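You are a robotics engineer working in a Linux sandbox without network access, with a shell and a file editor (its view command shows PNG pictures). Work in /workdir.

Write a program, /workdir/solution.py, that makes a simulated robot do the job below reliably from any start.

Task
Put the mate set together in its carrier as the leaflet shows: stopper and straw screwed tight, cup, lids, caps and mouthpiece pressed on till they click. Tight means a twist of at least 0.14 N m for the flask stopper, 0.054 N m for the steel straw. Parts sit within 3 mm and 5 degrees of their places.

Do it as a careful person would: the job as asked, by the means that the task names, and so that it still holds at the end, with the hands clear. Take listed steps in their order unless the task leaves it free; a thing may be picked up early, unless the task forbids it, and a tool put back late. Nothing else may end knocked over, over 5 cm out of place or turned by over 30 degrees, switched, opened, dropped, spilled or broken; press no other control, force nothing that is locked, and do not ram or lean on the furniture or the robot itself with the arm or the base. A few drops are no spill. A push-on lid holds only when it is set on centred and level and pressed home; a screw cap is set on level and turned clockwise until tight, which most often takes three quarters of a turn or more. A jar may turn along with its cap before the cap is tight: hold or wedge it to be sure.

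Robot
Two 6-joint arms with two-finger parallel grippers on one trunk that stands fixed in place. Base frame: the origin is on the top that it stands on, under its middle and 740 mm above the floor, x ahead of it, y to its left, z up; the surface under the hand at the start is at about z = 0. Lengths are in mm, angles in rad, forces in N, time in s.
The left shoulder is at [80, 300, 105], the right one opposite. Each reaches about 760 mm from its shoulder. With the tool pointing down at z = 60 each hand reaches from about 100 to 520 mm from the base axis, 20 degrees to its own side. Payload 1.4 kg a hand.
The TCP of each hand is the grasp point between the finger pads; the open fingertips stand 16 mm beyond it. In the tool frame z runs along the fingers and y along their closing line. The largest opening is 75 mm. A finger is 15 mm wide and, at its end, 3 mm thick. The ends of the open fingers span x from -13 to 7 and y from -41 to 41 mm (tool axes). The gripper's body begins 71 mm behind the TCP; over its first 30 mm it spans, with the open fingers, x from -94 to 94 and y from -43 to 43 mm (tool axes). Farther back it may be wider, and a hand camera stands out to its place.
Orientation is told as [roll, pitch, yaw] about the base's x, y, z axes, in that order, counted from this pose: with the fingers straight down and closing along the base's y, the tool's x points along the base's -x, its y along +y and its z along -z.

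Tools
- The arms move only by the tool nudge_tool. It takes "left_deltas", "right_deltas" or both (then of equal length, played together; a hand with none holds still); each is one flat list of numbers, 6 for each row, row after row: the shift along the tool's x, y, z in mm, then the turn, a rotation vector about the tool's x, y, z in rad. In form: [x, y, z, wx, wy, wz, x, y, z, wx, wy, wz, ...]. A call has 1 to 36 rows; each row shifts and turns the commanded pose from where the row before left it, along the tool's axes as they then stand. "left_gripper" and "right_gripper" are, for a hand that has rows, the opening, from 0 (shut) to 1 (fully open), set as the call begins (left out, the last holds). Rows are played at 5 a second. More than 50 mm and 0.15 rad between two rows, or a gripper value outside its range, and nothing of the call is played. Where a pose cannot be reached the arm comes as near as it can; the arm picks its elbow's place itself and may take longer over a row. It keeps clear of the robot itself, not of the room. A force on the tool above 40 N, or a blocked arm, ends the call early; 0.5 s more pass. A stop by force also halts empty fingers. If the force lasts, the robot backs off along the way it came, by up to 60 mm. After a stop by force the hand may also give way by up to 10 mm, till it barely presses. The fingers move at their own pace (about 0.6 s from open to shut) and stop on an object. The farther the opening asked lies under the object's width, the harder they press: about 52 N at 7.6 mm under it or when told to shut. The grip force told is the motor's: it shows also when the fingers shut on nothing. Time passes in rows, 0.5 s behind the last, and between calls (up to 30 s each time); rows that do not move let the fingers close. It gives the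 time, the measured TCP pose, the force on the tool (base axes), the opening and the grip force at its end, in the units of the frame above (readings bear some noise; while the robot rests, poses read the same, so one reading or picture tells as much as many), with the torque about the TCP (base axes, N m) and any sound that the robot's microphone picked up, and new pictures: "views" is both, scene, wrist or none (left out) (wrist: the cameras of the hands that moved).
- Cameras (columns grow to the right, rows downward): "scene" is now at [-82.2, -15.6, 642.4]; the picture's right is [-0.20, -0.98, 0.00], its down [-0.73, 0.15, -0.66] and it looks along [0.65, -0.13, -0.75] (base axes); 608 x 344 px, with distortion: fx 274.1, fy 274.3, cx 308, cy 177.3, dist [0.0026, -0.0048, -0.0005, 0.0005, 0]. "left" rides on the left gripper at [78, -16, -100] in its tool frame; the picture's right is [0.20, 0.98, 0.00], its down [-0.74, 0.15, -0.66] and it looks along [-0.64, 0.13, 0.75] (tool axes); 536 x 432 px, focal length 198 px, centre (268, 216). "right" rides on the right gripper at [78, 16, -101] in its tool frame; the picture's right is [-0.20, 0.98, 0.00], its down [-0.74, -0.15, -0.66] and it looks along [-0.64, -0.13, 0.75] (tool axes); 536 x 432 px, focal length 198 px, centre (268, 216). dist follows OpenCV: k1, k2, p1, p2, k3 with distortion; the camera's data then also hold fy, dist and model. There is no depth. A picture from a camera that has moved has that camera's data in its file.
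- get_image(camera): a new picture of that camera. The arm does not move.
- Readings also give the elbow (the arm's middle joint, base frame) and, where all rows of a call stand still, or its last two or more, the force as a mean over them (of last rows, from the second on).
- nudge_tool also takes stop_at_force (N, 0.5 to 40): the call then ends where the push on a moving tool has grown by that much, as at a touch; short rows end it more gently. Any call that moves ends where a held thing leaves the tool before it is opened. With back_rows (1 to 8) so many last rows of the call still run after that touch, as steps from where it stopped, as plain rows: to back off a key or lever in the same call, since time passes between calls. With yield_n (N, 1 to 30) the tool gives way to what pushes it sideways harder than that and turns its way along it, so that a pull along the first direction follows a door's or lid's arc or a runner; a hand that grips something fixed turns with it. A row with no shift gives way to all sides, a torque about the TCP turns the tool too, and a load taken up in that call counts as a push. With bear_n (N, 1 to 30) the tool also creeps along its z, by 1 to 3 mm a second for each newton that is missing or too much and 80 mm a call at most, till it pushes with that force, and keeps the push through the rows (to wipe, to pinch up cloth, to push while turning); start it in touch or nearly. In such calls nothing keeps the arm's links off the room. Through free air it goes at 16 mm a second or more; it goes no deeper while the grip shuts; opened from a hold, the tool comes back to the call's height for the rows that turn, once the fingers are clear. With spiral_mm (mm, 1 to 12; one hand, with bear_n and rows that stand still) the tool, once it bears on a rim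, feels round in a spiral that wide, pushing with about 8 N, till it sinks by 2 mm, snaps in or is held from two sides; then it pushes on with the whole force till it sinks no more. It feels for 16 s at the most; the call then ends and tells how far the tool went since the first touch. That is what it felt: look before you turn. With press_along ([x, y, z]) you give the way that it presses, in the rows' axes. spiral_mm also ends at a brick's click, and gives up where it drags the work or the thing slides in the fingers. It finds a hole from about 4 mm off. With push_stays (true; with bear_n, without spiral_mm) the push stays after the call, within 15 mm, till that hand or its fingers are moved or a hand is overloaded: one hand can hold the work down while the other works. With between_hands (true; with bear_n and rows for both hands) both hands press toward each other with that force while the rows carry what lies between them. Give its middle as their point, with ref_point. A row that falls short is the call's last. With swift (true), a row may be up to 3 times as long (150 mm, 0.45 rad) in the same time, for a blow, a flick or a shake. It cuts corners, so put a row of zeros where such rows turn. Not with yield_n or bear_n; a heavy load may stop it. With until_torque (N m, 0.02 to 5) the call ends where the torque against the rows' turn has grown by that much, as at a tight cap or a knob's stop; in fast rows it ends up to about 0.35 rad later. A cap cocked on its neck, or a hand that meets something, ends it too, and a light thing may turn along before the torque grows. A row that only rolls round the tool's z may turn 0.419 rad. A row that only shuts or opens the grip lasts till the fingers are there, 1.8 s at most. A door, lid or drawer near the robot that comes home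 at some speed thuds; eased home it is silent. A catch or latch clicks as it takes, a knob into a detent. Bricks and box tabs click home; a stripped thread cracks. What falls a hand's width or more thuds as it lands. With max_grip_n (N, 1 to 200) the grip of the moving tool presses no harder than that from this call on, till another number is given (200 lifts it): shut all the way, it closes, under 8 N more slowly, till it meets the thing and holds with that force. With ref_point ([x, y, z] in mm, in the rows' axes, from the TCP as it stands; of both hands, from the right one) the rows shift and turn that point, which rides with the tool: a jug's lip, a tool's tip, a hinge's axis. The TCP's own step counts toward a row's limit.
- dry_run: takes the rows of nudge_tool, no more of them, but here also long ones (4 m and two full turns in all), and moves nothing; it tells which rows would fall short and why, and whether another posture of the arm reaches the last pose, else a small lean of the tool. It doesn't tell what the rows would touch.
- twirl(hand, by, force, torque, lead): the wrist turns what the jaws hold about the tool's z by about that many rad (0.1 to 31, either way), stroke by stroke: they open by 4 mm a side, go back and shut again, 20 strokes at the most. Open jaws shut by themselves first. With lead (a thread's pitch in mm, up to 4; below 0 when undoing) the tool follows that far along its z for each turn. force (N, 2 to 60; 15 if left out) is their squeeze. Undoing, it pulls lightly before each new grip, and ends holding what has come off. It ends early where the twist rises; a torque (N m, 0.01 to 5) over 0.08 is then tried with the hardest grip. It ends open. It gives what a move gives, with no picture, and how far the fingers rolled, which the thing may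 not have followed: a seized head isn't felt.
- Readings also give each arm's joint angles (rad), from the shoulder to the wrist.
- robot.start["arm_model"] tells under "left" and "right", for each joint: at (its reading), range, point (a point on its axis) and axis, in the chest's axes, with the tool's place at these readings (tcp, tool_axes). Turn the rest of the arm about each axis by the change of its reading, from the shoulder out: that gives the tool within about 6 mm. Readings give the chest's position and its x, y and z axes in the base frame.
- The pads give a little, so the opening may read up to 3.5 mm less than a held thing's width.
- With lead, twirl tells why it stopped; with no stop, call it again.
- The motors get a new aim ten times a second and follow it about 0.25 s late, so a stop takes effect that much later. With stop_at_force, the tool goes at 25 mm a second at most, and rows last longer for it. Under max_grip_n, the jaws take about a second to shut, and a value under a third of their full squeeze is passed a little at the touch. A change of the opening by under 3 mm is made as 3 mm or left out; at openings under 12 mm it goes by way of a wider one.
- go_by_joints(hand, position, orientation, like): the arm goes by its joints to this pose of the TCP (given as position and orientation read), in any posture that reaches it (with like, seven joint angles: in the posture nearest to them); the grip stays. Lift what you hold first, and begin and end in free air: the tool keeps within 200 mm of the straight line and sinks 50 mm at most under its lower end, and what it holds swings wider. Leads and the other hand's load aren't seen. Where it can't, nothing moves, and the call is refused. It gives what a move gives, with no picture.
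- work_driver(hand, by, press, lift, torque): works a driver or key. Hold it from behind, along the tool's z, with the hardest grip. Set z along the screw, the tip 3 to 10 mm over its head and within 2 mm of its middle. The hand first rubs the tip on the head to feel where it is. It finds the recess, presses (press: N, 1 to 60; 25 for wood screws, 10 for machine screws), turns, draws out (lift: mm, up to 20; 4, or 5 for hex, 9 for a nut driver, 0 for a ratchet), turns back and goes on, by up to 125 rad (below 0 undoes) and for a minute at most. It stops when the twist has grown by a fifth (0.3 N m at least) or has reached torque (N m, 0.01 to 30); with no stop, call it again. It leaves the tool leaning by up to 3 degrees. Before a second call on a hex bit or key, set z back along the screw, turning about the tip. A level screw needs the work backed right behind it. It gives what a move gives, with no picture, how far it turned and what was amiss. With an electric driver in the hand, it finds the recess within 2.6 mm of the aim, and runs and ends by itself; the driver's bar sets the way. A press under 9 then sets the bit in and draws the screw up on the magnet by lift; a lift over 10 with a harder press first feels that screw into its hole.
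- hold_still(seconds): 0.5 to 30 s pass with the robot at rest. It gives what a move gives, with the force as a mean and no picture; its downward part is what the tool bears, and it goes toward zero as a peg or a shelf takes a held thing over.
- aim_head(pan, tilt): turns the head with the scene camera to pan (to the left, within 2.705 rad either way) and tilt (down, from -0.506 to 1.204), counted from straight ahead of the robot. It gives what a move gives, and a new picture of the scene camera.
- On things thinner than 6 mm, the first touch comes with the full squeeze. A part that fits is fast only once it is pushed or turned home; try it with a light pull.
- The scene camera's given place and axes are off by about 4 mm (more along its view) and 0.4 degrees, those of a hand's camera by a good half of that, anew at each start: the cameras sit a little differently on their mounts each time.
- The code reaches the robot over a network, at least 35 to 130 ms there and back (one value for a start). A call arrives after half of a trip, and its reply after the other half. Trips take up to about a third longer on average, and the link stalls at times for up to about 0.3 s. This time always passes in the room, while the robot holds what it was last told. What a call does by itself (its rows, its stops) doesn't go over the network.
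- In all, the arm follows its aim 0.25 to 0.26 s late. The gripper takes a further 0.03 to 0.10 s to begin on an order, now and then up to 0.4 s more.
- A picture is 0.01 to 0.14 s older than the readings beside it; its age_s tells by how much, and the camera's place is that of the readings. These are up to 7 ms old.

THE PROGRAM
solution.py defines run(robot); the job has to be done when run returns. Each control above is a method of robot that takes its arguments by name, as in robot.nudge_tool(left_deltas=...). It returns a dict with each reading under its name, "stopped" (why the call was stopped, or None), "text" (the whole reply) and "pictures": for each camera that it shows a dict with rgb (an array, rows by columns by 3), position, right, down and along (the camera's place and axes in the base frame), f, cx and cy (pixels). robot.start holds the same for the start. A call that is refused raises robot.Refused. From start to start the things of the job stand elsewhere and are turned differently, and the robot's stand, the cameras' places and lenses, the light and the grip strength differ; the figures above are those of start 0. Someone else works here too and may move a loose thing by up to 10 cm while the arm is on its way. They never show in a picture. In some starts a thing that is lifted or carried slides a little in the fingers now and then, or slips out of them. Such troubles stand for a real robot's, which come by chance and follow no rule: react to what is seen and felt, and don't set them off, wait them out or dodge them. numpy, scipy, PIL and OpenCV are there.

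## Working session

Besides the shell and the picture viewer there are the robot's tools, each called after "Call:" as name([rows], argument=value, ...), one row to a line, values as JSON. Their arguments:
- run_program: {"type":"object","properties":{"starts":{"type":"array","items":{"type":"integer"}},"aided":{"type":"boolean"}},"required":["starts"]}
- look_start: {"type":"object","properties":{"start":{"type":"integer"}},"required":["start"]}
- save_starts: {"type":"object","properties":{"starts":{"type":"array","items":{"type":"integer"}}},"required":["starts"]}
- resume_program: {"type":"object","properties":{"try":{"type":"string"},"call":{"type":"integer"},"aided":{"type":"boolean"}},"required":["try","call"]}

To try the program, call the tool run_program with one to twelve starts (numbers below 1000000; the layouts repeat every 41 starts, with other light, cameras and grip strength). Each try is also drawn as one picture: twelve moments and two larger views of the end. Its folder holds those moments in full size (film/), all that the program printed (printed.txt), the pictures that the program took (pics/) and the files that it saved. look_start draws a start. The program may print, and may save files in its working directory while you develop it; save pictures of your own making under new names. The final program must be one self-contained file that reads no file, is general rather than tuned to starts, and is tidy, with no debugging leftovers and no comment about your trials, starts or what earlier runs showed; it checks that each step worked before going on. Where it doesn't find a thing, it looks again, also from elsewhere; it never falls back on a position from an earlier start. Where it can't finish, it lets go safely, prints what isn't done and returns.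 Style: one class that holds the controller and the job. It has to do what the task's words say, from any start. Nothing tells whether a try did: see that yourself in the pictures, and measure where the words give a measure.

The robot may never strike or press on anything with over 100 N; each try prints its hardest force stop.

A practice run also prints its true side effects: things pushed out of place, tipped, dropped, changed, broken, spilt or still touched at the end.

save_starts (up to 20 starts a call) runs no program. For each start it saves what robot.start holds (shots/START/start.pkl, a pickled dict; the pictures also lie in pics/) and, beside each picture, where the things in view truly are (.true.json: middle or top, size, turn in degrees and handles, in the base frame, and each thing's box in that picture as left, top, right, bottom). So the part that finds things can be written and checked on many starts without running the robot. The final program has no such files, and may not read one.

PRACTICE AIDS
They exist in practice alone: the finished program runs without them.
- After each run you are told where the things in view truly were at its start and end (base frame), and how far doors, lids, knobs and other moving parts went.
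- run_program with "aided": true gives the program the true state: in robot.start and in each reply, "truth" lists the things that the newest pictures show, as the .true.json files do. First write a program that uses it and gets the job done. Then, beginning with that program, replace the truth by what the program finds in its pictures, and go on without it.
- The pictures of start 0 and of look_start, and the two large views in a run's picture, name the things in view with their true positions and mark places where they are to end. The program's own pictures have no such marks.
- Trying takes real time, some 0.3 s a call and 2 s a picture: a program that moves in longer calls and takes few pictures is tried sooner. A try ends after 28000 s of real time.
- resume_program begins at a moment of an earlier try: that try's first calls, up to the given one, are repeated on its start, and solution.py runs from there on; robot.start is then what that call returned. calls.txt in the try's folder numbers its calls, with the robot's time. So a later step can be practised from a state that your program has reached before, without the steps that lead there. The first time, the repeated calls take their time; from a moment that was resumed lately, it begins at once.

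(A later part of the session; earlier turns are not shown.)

View /workdir/v/b1.png

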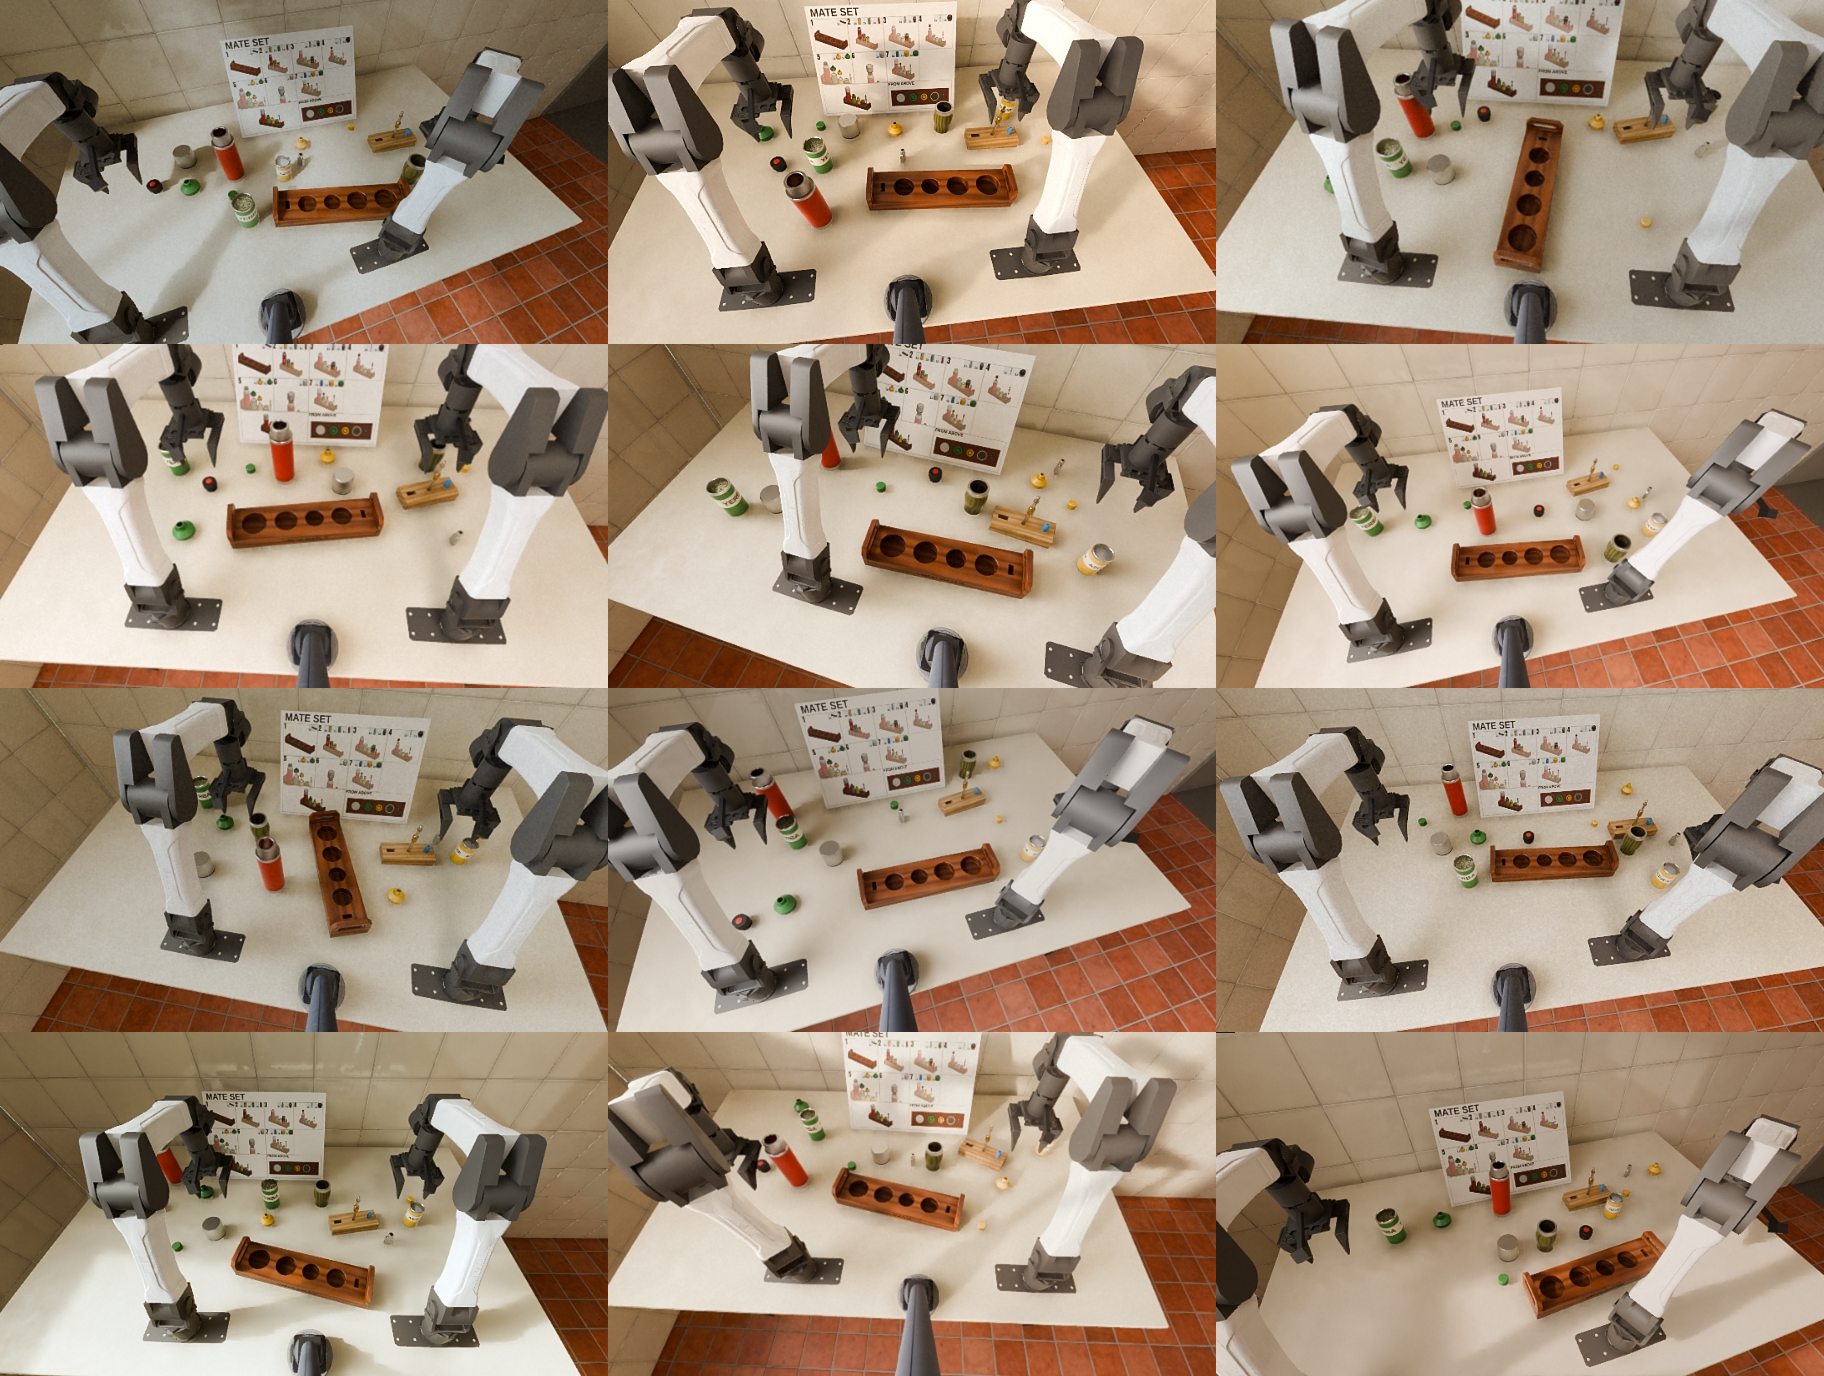

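View /workdir/v/b2.png

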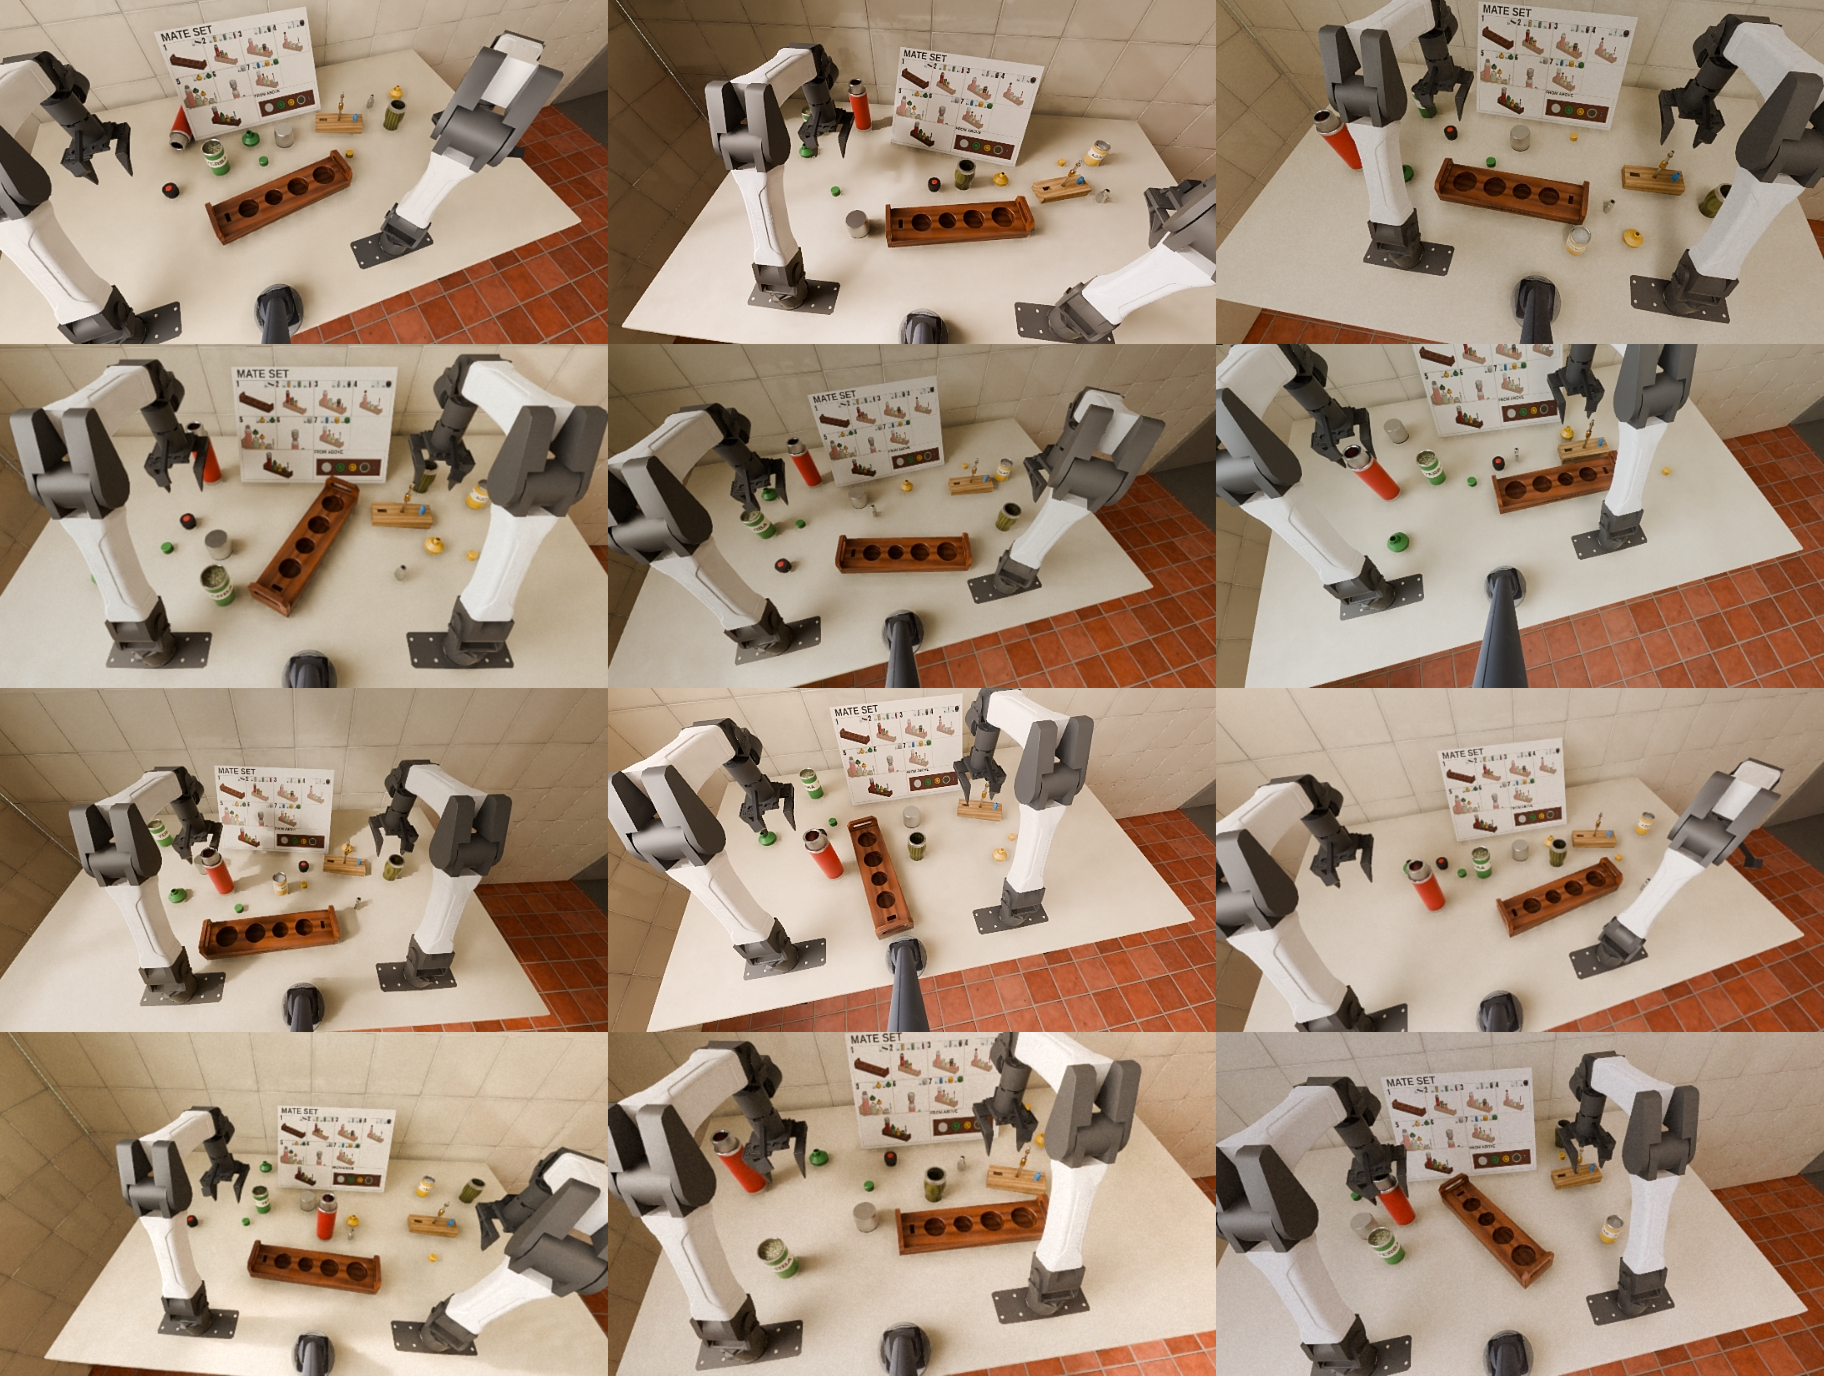

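```bash
cd /workdir; cat > kin.py <<'E'
import numpy as np
from scipy.spatial.transform import Rotation as Rot
DOWN=np.diag([-1.,1.,-1.])
def rx(a): c,s=np.cos(a),np.sin(a); return np.array([[1,0,0],[0,c,-s],[0,s,c]])
def ry(a): c,s=np.cos(a),np.sin(a); return np.array([[c,0,s],[0,1,0],[-s,0,c]])
def rz(a): c,s=np.cos(a),np.sin(a); return np.array([[c,-s,0],[s,c,0],[0,0,1]])
def R_of(o): return rz(o[2])@ry(o[1])@rx(o[0])@DOWN
def o_of(R): return Rot.from_matrix(R@DOWN).as_euler('xyz')
def toolR(yaw,tilt): return rz(yaw)@ry(-tilt)@DOWN
def poe(model,q):
    p=np.array(model['tcp'],float);R=np.array(model['tool_axes']).T
    for i in range(6,-1,-1):
        a=np.array(model['axis'][i],float)
        if not a.any(): continue
        Q=Rot.from_rotvec(a/np.linalg.norm(a)*(q[i]-model['at'][i])).as_matrix();c=np.array(model['point'][i])
        p=c+Q@(p-c);R=Q@R
    return p+[0,0,105],R
E
cat > solution.py <<'E'
import os,sys,time,pickle,numpy as np
def run(robot):
    print(os.getcwd(),os.listdir('.'),os.path.exists('/workdir/kin.py'),os.cpu_count(),sys.version)
    print([k for k in dir(robot) if not k.startswith('_')])
    print(robot.start.keys())
    def show(r):
        print(r['text']); print({k:v for k,v in r.items() if k not in('text','pictures','truth') and not k.startswith(('left_','right_'))})
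    r=robot.nudge_tool(right_deltas=[0,0,-20,0,0,0]*2);show(r)
    r=robot.nudge_tool(right_deltas=[0,0,0,0,0,0]*2);show(r)
    r=robot.hold_still(seconds=1);show(r)
    r=robot.nudge_tool(right_deltas=[0,10,0,0,-0.1,0]*4,views='both');show(r)
    r=robot.dry_run(right_deltas=[0,0,-200,0,0,0]);show(r)
    r=robot.get_image(camera='right');show(r);print(r['pictures'].keys())
    r=robot.aim_head(pan=0,tilt=0.9);show(r)
    r=robot.go_by_joints(hand='right',position=[400,-200,200],orientation=[0,-0.6,0.2]);show(r)
    r=robot.get_image(camera='right')
    r=robot.go_by_joints(hand='left',position=[300,200,200],orientation=[0,-0.6,-1.2]);show(r)
    r=robot.get_image(camera='left')
    r=robot.get_image(camera='scene')
E
```

```text
(no output)
```

Call:
run_program(starts=[0], aided=true)

```text
start 0: the program ran to its end; ended at 9 s after 12 calls; force stops 0; side effects: none; picture: runs/004_start0/film.png
truly, at the start (base frame, mm): mate carrier middle [239.0, -145.0, 37.0], turned -82.0 degrees; red flask middle [608.0, 150.0, 93.0], turned -174.0 degrees; yerba tin middle [319.0, 141.0, 50.0], turned -108.0 degrees; sugar tin middle [524.0, -549.0, 39.0], turned 8.0 degrees; wooden mate cup middle [383.0, -258.0, 44.0], turned -99.0 degrees; straw filter middle [364.0, -11.0, 26.0], turned 33.0 degrees; flask stopper middle [505.0, 247.0, 16.0], turned -27.0 degrees; steel flask cup middle [377.0, 55.0, 27.0], turned 104.0 degrees; green pouring lid middle [543.0, 339.0, 21.0], turned -67.0 degrees; green spout cap middle [451.0, 42.0, 9.0], turned -159.0 degrees; yellow pouring lid middle [421.0, -75.0, 21.0], turned 120.0 degrees; yellow spout cap middle [463.0, -324.0, 9.0], turned -69.0 degrees; steel straw middle [353.0, -457.0,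 72.0], turned -112.0 degrees; blue mouthpiece middle [334.0, -503.0, 42.0], turned -112.0 degrees; straw holder middle [353.0, -457.0, 20.0], turned -22.0 degrees; leaflet middle [652.0, -155.0, 133.0], turned -92.0 degrees
truly, at the end (base frame, mm): mate carrier middle [239.0, -145.0, 37.0], turned -82.0 degrees; red flask middle [608.0, 150.0, 93.0], turned -174.0 degrees; yerba tin middle [319.0, 141.0, 50.0], turned -108.0 degrees; sugar tin middle [524.0, -549.0, 39.0], turned 8.0 degrees; wooden mate cup middle [383.0, -258.0, 44.0], turned -99.0 degrees; straw filter middle [364.0, -11.0, 26.0], turned 33.0 degrees; flask stopper middle [505.0, 247.0, 16.0], turned -27.0 degrees; steel flask cup middle [377.0, 55.0, 27.0], turned 104.0 degrees; green spout cap middle [451.0, 42.0, 9.0], turned -159.0 degrees; yellow pouring lid middle [421.0, -75.0, 21.0], turned 120.0 degrees; yellow spout cap middle [463.0, -324.0, 9.0], turned -69.0 degrees; steel straw middle [353.0, -457.0, 72.0], turned -112.0 degrees; blue mouthpiece middle [334.0, -503.0, 42.0], turned -112.0 degrees; leaflet middle [652.0, -155.0, 133.0], turned -92.0 degrees; straw holder middle [353.0, -457.0, 20.0], turned -22.0 degrees
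e: 0.0
left_joint angles: [0.009, 0.44, 0.0, 1.354, 1.36, 1.567, 0.007]
left_elbow: [192.0, 299.1, 343.9]
right_position: [396.3, -255.9, 147.2]
right_orientation: [0.01, -0.37, 0.009]
right_ft_force: [2.3, 0.6, 0.6]
right_wrist_torque: [0.01, 0.05, 0.05]
right_opening: 74.9
right_gripper_force: 0.0
right_joint angles: [0.133, 0.082, 0.0, 1.653, 1.037, 1.606, 0.115]
right_elbow: [101.2, -293.9, 367.9]
chest position: [-0.1, -0.1, 104.9]
chest axes: [[1.0, 0.0, 0.0], [0.0, 1.0, 0.0], [0.0, 0.0, 1.0]]
head pan, tilt: [0.0, 0.899]
{'stopped': None, 't': 6.4, 'chest position': [-0.1, -0.1, 104.9], 'chest axes': [[1.0, 0.0, 0.0], [0.0, 1.0, 0.0], [0.0, 0.0, 1.0]], 'head pan, tilt': [0.0, 0.899]}
t: 7.3
left_position: [397.7, 296.4, 108.5]
left_orientation: [-0.003, 0.012, 0.0]
left_ft_force: [0.2, 0.1, 0.4]
left_wrist_torque: [0.0, 0.01, 0.02]
left_opening: 74.9
left_gripper_force: 0.1
left_joint angles: [0.009, 0.44, 0.0, 1.354, 1.36, 1.567, 0.007]
left_elbow: [192.0, 299.1, 343.9]
right_position: [398.7, -200.2, 195.8]
right_orientation: [0.0, -0.587, 0.197]
right_ft_force: [1.6, 0.6, 1.4]
right_wrist_torque: [0.02, 0.08, 0.01]
right_opening: 74.9
right_gripper_force: 0.1
right_joint angles: [0.304, -0.037, 0.0, 1.641, 0.953, 1.63, 0.089]
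right_elbow: [69.9, -296.9, 368.8]
chest position: [-0.1, -0.1, 104.9]
chest axes: [[1.0, 0.0, 0.0], [0.0, 1.0, 0.0], [0.0, 0.0, 1.0]]
head pan, tilt: [0.0, 0.899]
{'stopped': None, 't': 7.3, 'chest position': [-0.1, -0.1, 104.9], 'chest axes': [[1.0, 0.0, 0.0], [0.0, 1.0, 0.0], [0.0, 0.0, 1.0]], 'head pan, tilt': [0.0, 0.899]}
t: 8.7
left_position: [300.4, 201.2, 201.2]
left_orientation: [-0.004, -0.592, -1.188]
left_ft_force: [2.1, -0.5, 2.2]
left_wrist_torque: [0.03, 0.08, 0.04]
left_opening: 74.9
left_gripper_force: 0.1
left_joint angles: [0.208, -0.239, 0.0, 1.763, 1.264, 1.087, -0.892]
left_elbow: [17.9, 309.0, 360.9]
right_position: [398.6, -199.4, 196.2]
right_orientation: [0.002, -0.587, 0.199]
right_ft_force: [0.3, 0.2, -0.8]
right_wrist_torque: [0.02, 0.03, -0.01]
right_opening: 74.9
right_gripper_force: 0.0
right_joint angles: [0.305, -0.037, 0.0, 1.641, 0.953, 1.628, 0.089]
right_elbow: [69.9, -296.9, 368.8]
chest position: [-0.1, -0.1, 104.9]
chest axes: [[1.0, 0.0001, 0.0], [-0.0001, 1.0, 0.0], [0.0, 0.0, 1.0]]
head pan, tilt: [0.0, 0.899]
{'stopped': None, 't': 8.7, 'chest position': [-0.1, -0.1, 104.9], 'chest axes': [[1.0, 0.0001, 0.0], [-0.0001, 1.0, 0.0], [0.0, 0.0, 1.0]], 'head pan, tilt': [0.0, 0.899]}
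```

```bash
cd /workdir; ls -R runs | head -50; cat runs/004_start0/calls.txt; grep -v -E '^(left_|chest|head|right_(elbow|open|grip|wrist))' runs/004_start0/printed.txt | cut -c1-400
```

```text
runs:
004_start0

runs/004_start0:
calls.txt
film
film.png
pics
printed.txt
solution.py

runs/004_start0/film:
00_0s.png
01_0s.png
02_5s.png
03_5s.png
04_5s.png
05_6s.png
06_6s.png
07_9s.png
08_9s.png
09_9s.png
10_9s.png
11_9s.png

runs/004_start0/pics:
000_left.json
000_left.png
000_right.json
000_right.png
000_scene.json
000_scene.png
004_right.json
004_right.png
004_scene.json
004_scene.png
006_right.json
006_right.png
007_scene.json
007_scene.png
009_right.json
009_right.png
011_left.json
011_left.png
012_scene.json
012_scene.png
1 1.0 s nudge_tool
2 2.0 s nudge_tool
3 3.6 s hold_still
4 5.1 s nudge_tool
5 5.2 s dry_run
6 5.2 s get_image
7 6.4 s aim_head
8 7.3 s go_by_joints
9 7.4 s get_image
10 8.7 s go_by_joints
11 8.7 s get_image
12 8.8 s get_image
/workdir/runs/004_start0 ['.link', 'solution.py', 'printed.txt', 'pics'] True 2 3.13.15 (main, Aug  5 2026, 12:25:43) [GCC 15.3.0]
['Refused', 'start']
dict_keys(['stopped', 'text', 't', 'left_position', 'left_orientation', 'left_ft_force', 'left_wrist_torque', 'left_opening', 'left_gripper_force', 'left_joint angles', 'left_elbow', 'right_position', 'right_orientation', 'right_ft_force', 'right_wrist_torque', 'right_opening', 'right_gripper_force', 'right_joint angles', 'right_elbow', 'chest position', 'chest axes', 'head pan, tilt', 'truth', 'p
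t: 1.0
right_position: [396.8, -295.8, 147.2]
right_orientation: [0.007, 0.017, 0.014]
right_ft_force: [-4.1, -0.1, -2.5]
right_joint angles: [0.009, 0.457, 0.0, 1.173, 1.527, 1.564, -0.005]
right hand out of reach, approached as far as the arm can: row 2 (row 2: joint 4 at its end (1 is at the shoulder); short by 15.0 mm and 0.0 rad)
right joints allow a turn about the tool's z of: [2.094, -2.094]
{'stopped': None, 't': 1.0, 'right hand out of reach, approached as far as the arm can': 'row 2 (row 2: joint 4 at its end (1 is at the shoulder); short by 15.0 mm and 0.0 rad)', "right joints allow a turn about the tool's z of": [2.094, -2.094], 'chest position': [-0.1, -0.1, 104.9], 'chest axes': [[1.0, 0.0, 0.0], [0.0, 1.0, 0.0], [0.0, 0.0, 1.0]], 'head pan, tilt': [-0.199, 0.845]}
t: 2.0
right_position: [396.9, -296.6, 147.1]
right_orientation: [0.007, 0.017, 0.012]
right_ft_force: [-2.6, 0.0, -1.0]
right_mean force: [-1.86, 0.01, -1.07]
right_joint angles: [0.007, 0.459, 0.0, 1.175, 1.527, 1.564, -0.005]
right joints allow a turn about the tool's z of: [2.094, -2.094]
{'stopped': None, 't': 2.0, "right joints allow a turn about the tool's z of": [2.094, -2.094], 'chest position': [-0.1, -0.1, 104.9], 'chest axes': [[1.0, 0.0, 0.0], [0.0, 1.0, 0.0], [0.0, 0.0, 1.0]], 'head pan, tilt': [-0.199, 0.845]}
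t: 3.6
right_position: [397.0, -296.6, 147.1]
right_orientation: [0.007, 0.017, 0.012]
right_ft_force: [-2.1, 0.7, -0.8]
right_mean force: [-1.73, 0.18, -0.87]
right_joint angles: [0.007, 0.459, 0.0, 1.173, 1.527, 1.564, -0.005]
{'stopped': None, 't': 3.6, 'chest position': [-0.1, -0.1, 104.9], 'chest axes': [[1.0, 0.0, 0.0], [0.0, 1.0, 0.0], [0.0, 0.0, 1.0]], 'head pan, tilt': [-0.199, 0.845]}
t: 5.1
right_position: [396.8, -256.7, 147.8]
right_orientation: [0.011, -0.37, 0.012]
right_ft_force: [4.0, 0.1, 2.2]
right_joint angles: [0.129, 0.084, 0.0, 1.648, 1.04, 1.604, 0.108]
right joints allow a turn about the tool's z of: [1.92, -2.269]
{'stopped': None, 't': 5.1, "right joints allow a turn about the tool's z of": [1.92, -2.269], 'chest position': [-0.1, -0.1, 104.9], 'chest axes': [[1.0, 0.0, 0.0], [0.0, 1.0, 0.0], [0.0, 0.0, 1.0]], 'head pan, tilt': [-0.199, 0.845]}
right hand would fall short: row 1 (row 1: joint 4 at its end (1 is at the shoulder); short by 71.0 mm and 0.0 rad; no clear posture reaches the last pose from here; it does with the tool turned by [0.0, -0.262, 0.0] rad about the base axes)
{'stopped': None, 'right hand would fall short': 'row 1 (row 1: joint 4 at its end (1 is at the shoulder); short by 71.0 mm and 0.0 rad; no clear posture reaches the last pose from here; it does with the tool turned by [0.0, -0.262, 0.0] rad about the base axes)'}
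taken
{'stopped': None, 'taken': ''}
dict_keys(['right'])
t: 6.4
right_position: [396.3, -255.9, 147.2]
right_orientation: [0.01, -0.37, 0.009]
right_ft_force: [2.3, 0.6, 0.6]
right_joint angles: [0.133, 0.082, 0.0, 1.653, 1.037, 1.606, 0.115]
{'stopped': None, 't': 6.4, 'chest position': [-0.1, -0.1, 104.9], 'chest axes': [[1.0, 0.0, 0.0], [0.0, 1.0, 0.0], [0.0, 0.0, 1.0]], 'head pan, tilt': [0.0, 0.899]}
t: 7.3
right_position: [398.7, -200.2, 195.8]
right_orientation: [0.0, -0.587, 0.197]
right_ft_force: [1.6, 0.6, 1.4]
right_joint angles: [0.304, -0.037, 0.0, 1.641, 0.953, 1.63, 0.089]
{'stopped': None, 't': 7.3, 'chest position': [-0.1, -0.1, 104.9], 'chest axes': [[1.0, 0.0, 0.0], [0.0, 1.0, 0.0], [0.0, 0.0, 1.0]], 'head pan, tilt': [0.0, 0.899]}
t: 8.7
right_position: [398.6, -199.4, 196.2]
right_orientation: [0.002, -0.587, 0.199]
right_ft_force: [0.3, 0.2, -0.8]
right_joint angles: [0.305, -0.037, 0.0, 1.641, 0.953, 1.628, 0.089]
{'stopped': None, 't': 8.7, 'chest position': [-0.1, -0.1, 104.9], 'chest axes': [[1.0, 0.0001, 0.0], [-0.0001, 1.0, 0.0], [0.0, 0.0, 1.0]], 'head pan, tilt': [0.0, 0.899]}
```

View /workdir/runs/004_start0/film.png

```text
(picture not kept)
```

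```bash
cd /workdir; cat >> kin.py <<'E'

BASE={'left':np.array([60.,299.9,105.]),'right':np.array([60.,-299.9,105.])}
L1,L2,A2,L4,L5,OX=264.,np.hypot(245,60),np.arctan2(60,245),74.0,165.1,44.0
def to6(hand,q7):
    s=-1 if hand=='left' else 1
    return np.array([s*q7[0],q7[1],q7[3],q7[4],s*(q7[5]-np.pi/2),s*q7[6]])
def fk(hand,q):
    A=rz(q[0]);sh=BASE[hand]+A@[20,0,0]
    e=sh+A@ry(q[1])@[0,0,L1]
    w=e+A@ry(q[1]+q[2]-A2)@[0,0,L2]
    B=A@ry(q[1]+q[2]+q[3]);w5=w+B@[0,0,L4]
    R=B@rx(q[4])@rz(q[5])
    return w5+R@[OX,0,L5],R
E
python3 - <<'E'
import pickle,numpy as np
from kin import *
np.set_printoptions(precision=3,suppress=True)
rng=np.random.default_rng(0)
for s in [0,5,8]:
  d=pickle.load(open(f'shots/{s}/start.pkl','rb'))
  for h in ['left','right']:
    m=d['arm_model'][h]
    for k in range(3):
        q=np.array(m['at'])+(rng.normal(0,.5,7) if k else 0)
        p,R=poe(m,q);p2,R2=fk(h,to6(h,q))
        print(h,R2.T@(p-p2),Rot.from_matrix(R2.T@R).as_rotvec())
E
```

```text
left [0.021 0.08  1.138] [-0.  0.  0.]
left [-0.046  0.059  1.151] [-0.  0.  0.]
left [ 0.073 -0.005  1.044] [ 0.  0. -0.]
right [ 0.015 -0.076  1.21 ] [-0. -0. -0.]
right [-0.031 -0.08   1.249] [-0. -0. -0.]
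right [0.126 0.009 1.237] [-0. -0. -0.]
left [-0.001  0.1    1.225] [-0. -0.  0.]
left [-0.041  0.079  1.248] [ 0. -0.  0.]
left [-0.051  0.087  1.206] [ 0. -0.  0.]
right [ 0.012 -0.085  1.114] [ 0. -0. -0.]
right [ 0.02  -0.053  1.179] [-0. -0.  0.]
right [ 0.057 -0.056  1.056] [-0. -0. -0.]
left [0.013 0.118 1.21 ] [-0. -0.  0.]
left [-0.001  0.085  1.189] [ 0. -0.  0.]
left [ 0.058 -0.01   1.113] [-0. -0. -0.]
right [ 0.056 -0.171  1.191] [0. 0. 0.]
right [ 0.075 -0.084  1.099] [-0.  0.  0.]
right [ 0.143 -0.08   1.162] [0. 0. 0.]
```

```bash
cd /workdir; sed -i 's/74.0,165.1,44.0/74.0,166.3,44.0/' kin.py; cat >> kin.py <<'E'

QLO=np.array([-2.58,-1.536,0.3,-1.536,-1.536,-2.059]);QHI=np.array([2.58,2.059,3.054,1.536,1.536,2.059])
def ik(hand,p,R):
    w5=np.asarray(p)-R@[OX,0,L5]-BASE[hand]
    q1=np.arctan2(w5[1],w5[0]);M=rz(-q1)@R
    q5=-np.arcsin(np.clip(M[1,2],-1,1));ph=np.arctan2(M[0,2],M[2,2])%(2*np.pi);q6=np.arctan2(M[1,0],M[1,1])
    r=np.hypot(w5[0],w5[1])-20-L4*np.sin(ph);z=w5[2]-L4*np.cos(ph);d=np.hypot(r,z)
    c=(d*d-L1*L1-L2*L2)/(2*L1*L2)
    if abs(c)>1: return None
    b=np.arccos(c);q2=np.arctan2(r,z)-np.arctan2(L2*np.sin(b),L1+L2*np.cos(b))
    q=np.array([q1,q2,b+A2,ph-q2-b-A2,q5,q6])
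    return q if (q>=QLO).all() and (q<=QHI).all() else None
CAMP={'left':np.array([78,-16,-100.5]),'right':np.array([78,16,-100.5])}
E
cat > solution.py <<'E'
import sys,pickle,numpy as np
sys.path.insert(0,'/workdir')
from kin import *
def run(robot):
    log=[]
    def view(h,p,yaw,tilt,tag):
        R=toolR(np.radians(yaw),np.radians(tilt))
        if ik(h,p,R) is None: print('no ik',tag);return
        try: r=robot.go_by_joints(hand=h,position=list(map(float,p)),orientation=list(map(float,o_of(R))))
        except robot.Refused as e: print(tag,e);return
        r=robot.nudge_tool(**{h+'_deltas':[0]*6},views='wrist')
        log.append((tag,h,r));print(tag,r[h+'_position'],r['stopped'])
    view('right',[400,-250,230],0,50,'a')
    view('right',[500,-280,250],0,55,'l1')
    view('right',[500,-150,250],0,55,'l2')
    view('right',[500,-30,250],0,55,'l3')
    view('right',[510,-30,320],0,60,'l4')
    view('right',[510,-150,320],0,60,'l5')
    view('right',[510,-280,320],0,60,'l6')
    view('right',[480,-200,200],0,50,'l7')
    view('right',[480,-60,200],0,50,'l8')
    view('right',[300,-250,170],0,10,'c1')
    view('right',[280,-150,150],0,5,'c2')
    view('right',[280,-40,150],0,5,'c3')
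    view('right',[280,-40,130],60,5,'c4')
    view('right',[260,-260,130],-60,5,'c5')
    view('right',[300,-350,200],-30,30,'h1')
    view('right',[380,-450,190],-30,20,'h2')
    pickle.dump(log,open('log.pkl','wb'))
E
```

```text
(no output)
```

Call:
run_program(starts=[0], aided=true)

```text
start 0: the program ran to its end; ended at 31 s after 32 calls; force stops 0; side effects: none; picture: runs/005_start0/film.png
truly, at the start (base frame, mm): mate carrier middle [239.0, -145.0, 37.0], turned -82.0 degrees; red flask middle [608.0, 150.0, 93.0], turned -174.0 degrees; yerba tin middle [319.0, 141.0, 50.0], turned -108.0 degrees; sugar tin middle [524.0, -549.0, 39.0], turned 8.0 degrees; wooden mate cup middle [383.0, -258.0, 44.0], turned -99.0 degrees; straw filter middle [364.0, -11.0, 26.0], turned 33.0 degrees; flask stopper middle [505.0, 247.0, 16.0], turned -27.0 degrees; steel flask cup middle [377.0, 55.0, 27.0], turned 104.0 degrees; green pouring lid middle [543.0, 339.0, 21.0], turned -67.0 degrees; green spout cap middle [451.0, 42.0, 9.0], turned -159.0 degrees; yellow pouring lid middle [421.0, -75.0, 21.0], turned 120.0 degrees; yellow spout cap middle [463.0, -324.0, 9.0], turned -69.0 degrees; steel straw middle [353.0, -457.0, 72.0], turned -112.0 degrees; blue mouthpiece middle [334.0, -503.0, 42.0], turned -112.0 degrees; straw holder middle [353.0, -457.0, 20.0], turned -22.0 degrees; leaflet middle [652.0, -155.0, 133.0], turned -92.0 degrees
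truly, at the end (base frame, mm): mate carrier middle [239.0, -145.0, 37.0], turned -82.0 degrees; red flask middle [608.0, 150.0, 93.0], turned -174.0 degrees; yerba tin middle [319.0, 141.0, 50.0], turned -108.0 degrees; sugar tin middle [524.0, -549.0, 39.0], turned 8.0 degrees; wooden mate cup middle [383.0, -258.0, 44.0], turned -99.0 degrees; straw filter middle [364.0, -11.0, 26.0], turned 33.0 degrees; flask stopper middle [505.0, 247.0, 16.0], turned -27.0 degrees; steel flask cup middle [377.0, 55.0, 27.0], turned 104.0 degrees; green pouring lid middle [543.0, 339.0, 21.0], turned -67.0 degrees; green spout cap middle [451.0, 42.0, 9.0], turned -159.0 degrees; yellow pouring lid middle [421.0, -75.0, 21.0], turned 120.0 degrees; yellow spout cap middle [463.0, -324.0, 9.0], turned -69.0 degrees; steel straw middle [353.0, -457.0, 72.0], turned -112.0 degrees; blue mouthpiece middle [334.0, -503.0, 42.0], turned -112.0 degrees; straw holder middle [353.0, -457.0, 20.0], turned -22.0 degrees; leaflet middle [652.0, -155.0, 133.0], turned -92.0 degrees
a [401.4, -249.6, 231.6] None
l1 [497.0, -279.8, 248.7] None
l2 [499.6, -150.2, 250.1] None
l3 [499.0, -29.9, 252.1] None
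l4 [509.4, -29.7, 321.8] None
l5 [511.1, -149.5, 319.6] None
l6 [510.8, -280.0, 318.2] None
l7 [480.3, -199.7, 199.7] None
l8 [479.5, -59.3, 200.8] None
c1 [301.1, -249.8, 170.4] None
c2 [278.7, -150.0, 149.3] None
c3 [279.1, -40.5, 151.0] None
c4 [280.5, -40.9, 131.6] None
c5 [263.0, -259.9, 130.0] None
h1 [299.0, -348.5, 197.8] None
h2 [380.0, -450.3, 188.6] None
```

```bash
cd /workdir; cat > mont.py <<'E'
import sys,numpy as np,cv2
def mont(ims,out,cols=3,scale=1,labels=None):
    ims=[cv2.resize(i,None,fx=scale,fy=scale,interpolation=cv2.INTER_CUBIC if scale>1 else cv2.INTER_AREA) if scale!=1 else i.copy() for i in ims]
    h=max(i.shape[0] for i in ims);w=max(i.shape[1] for i in ims);rows=-(-len(ims)//cols)
    W=np.zeros((rows*h,cols*w,3),np.uint8)
    for k,i in enumerate(ims):
        i=np.ascontiguousarray(i)
        if labels: cv2.putText(i,str(labels[k]),(4,16),0,0.55,(0,255,255),2)
        W[k//cols*h:k//cols*h+i.shape[0],k%cols*w:k%cols*w+i.shape[1]]=i
    cv2.imwrite(out,W[...,::-1])
E
python3 - <<'E'
import pickle
from mont import *
L={t:r['pictures'][h]['rgb'][::-1,::-1] for t,h,r in pickle.load(open('runs/005_start0/log.pkl','rb'))}
mont([L[k][130:] for k in ['l2','l3','l5','l4']],'v/a.png',2,1.8)
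k=['c1','c2','c3','c4','c5','h2']
mont([L[i] for i in k],'v/b.png',3,1.1,k)
E
```

```text
(no output)
```

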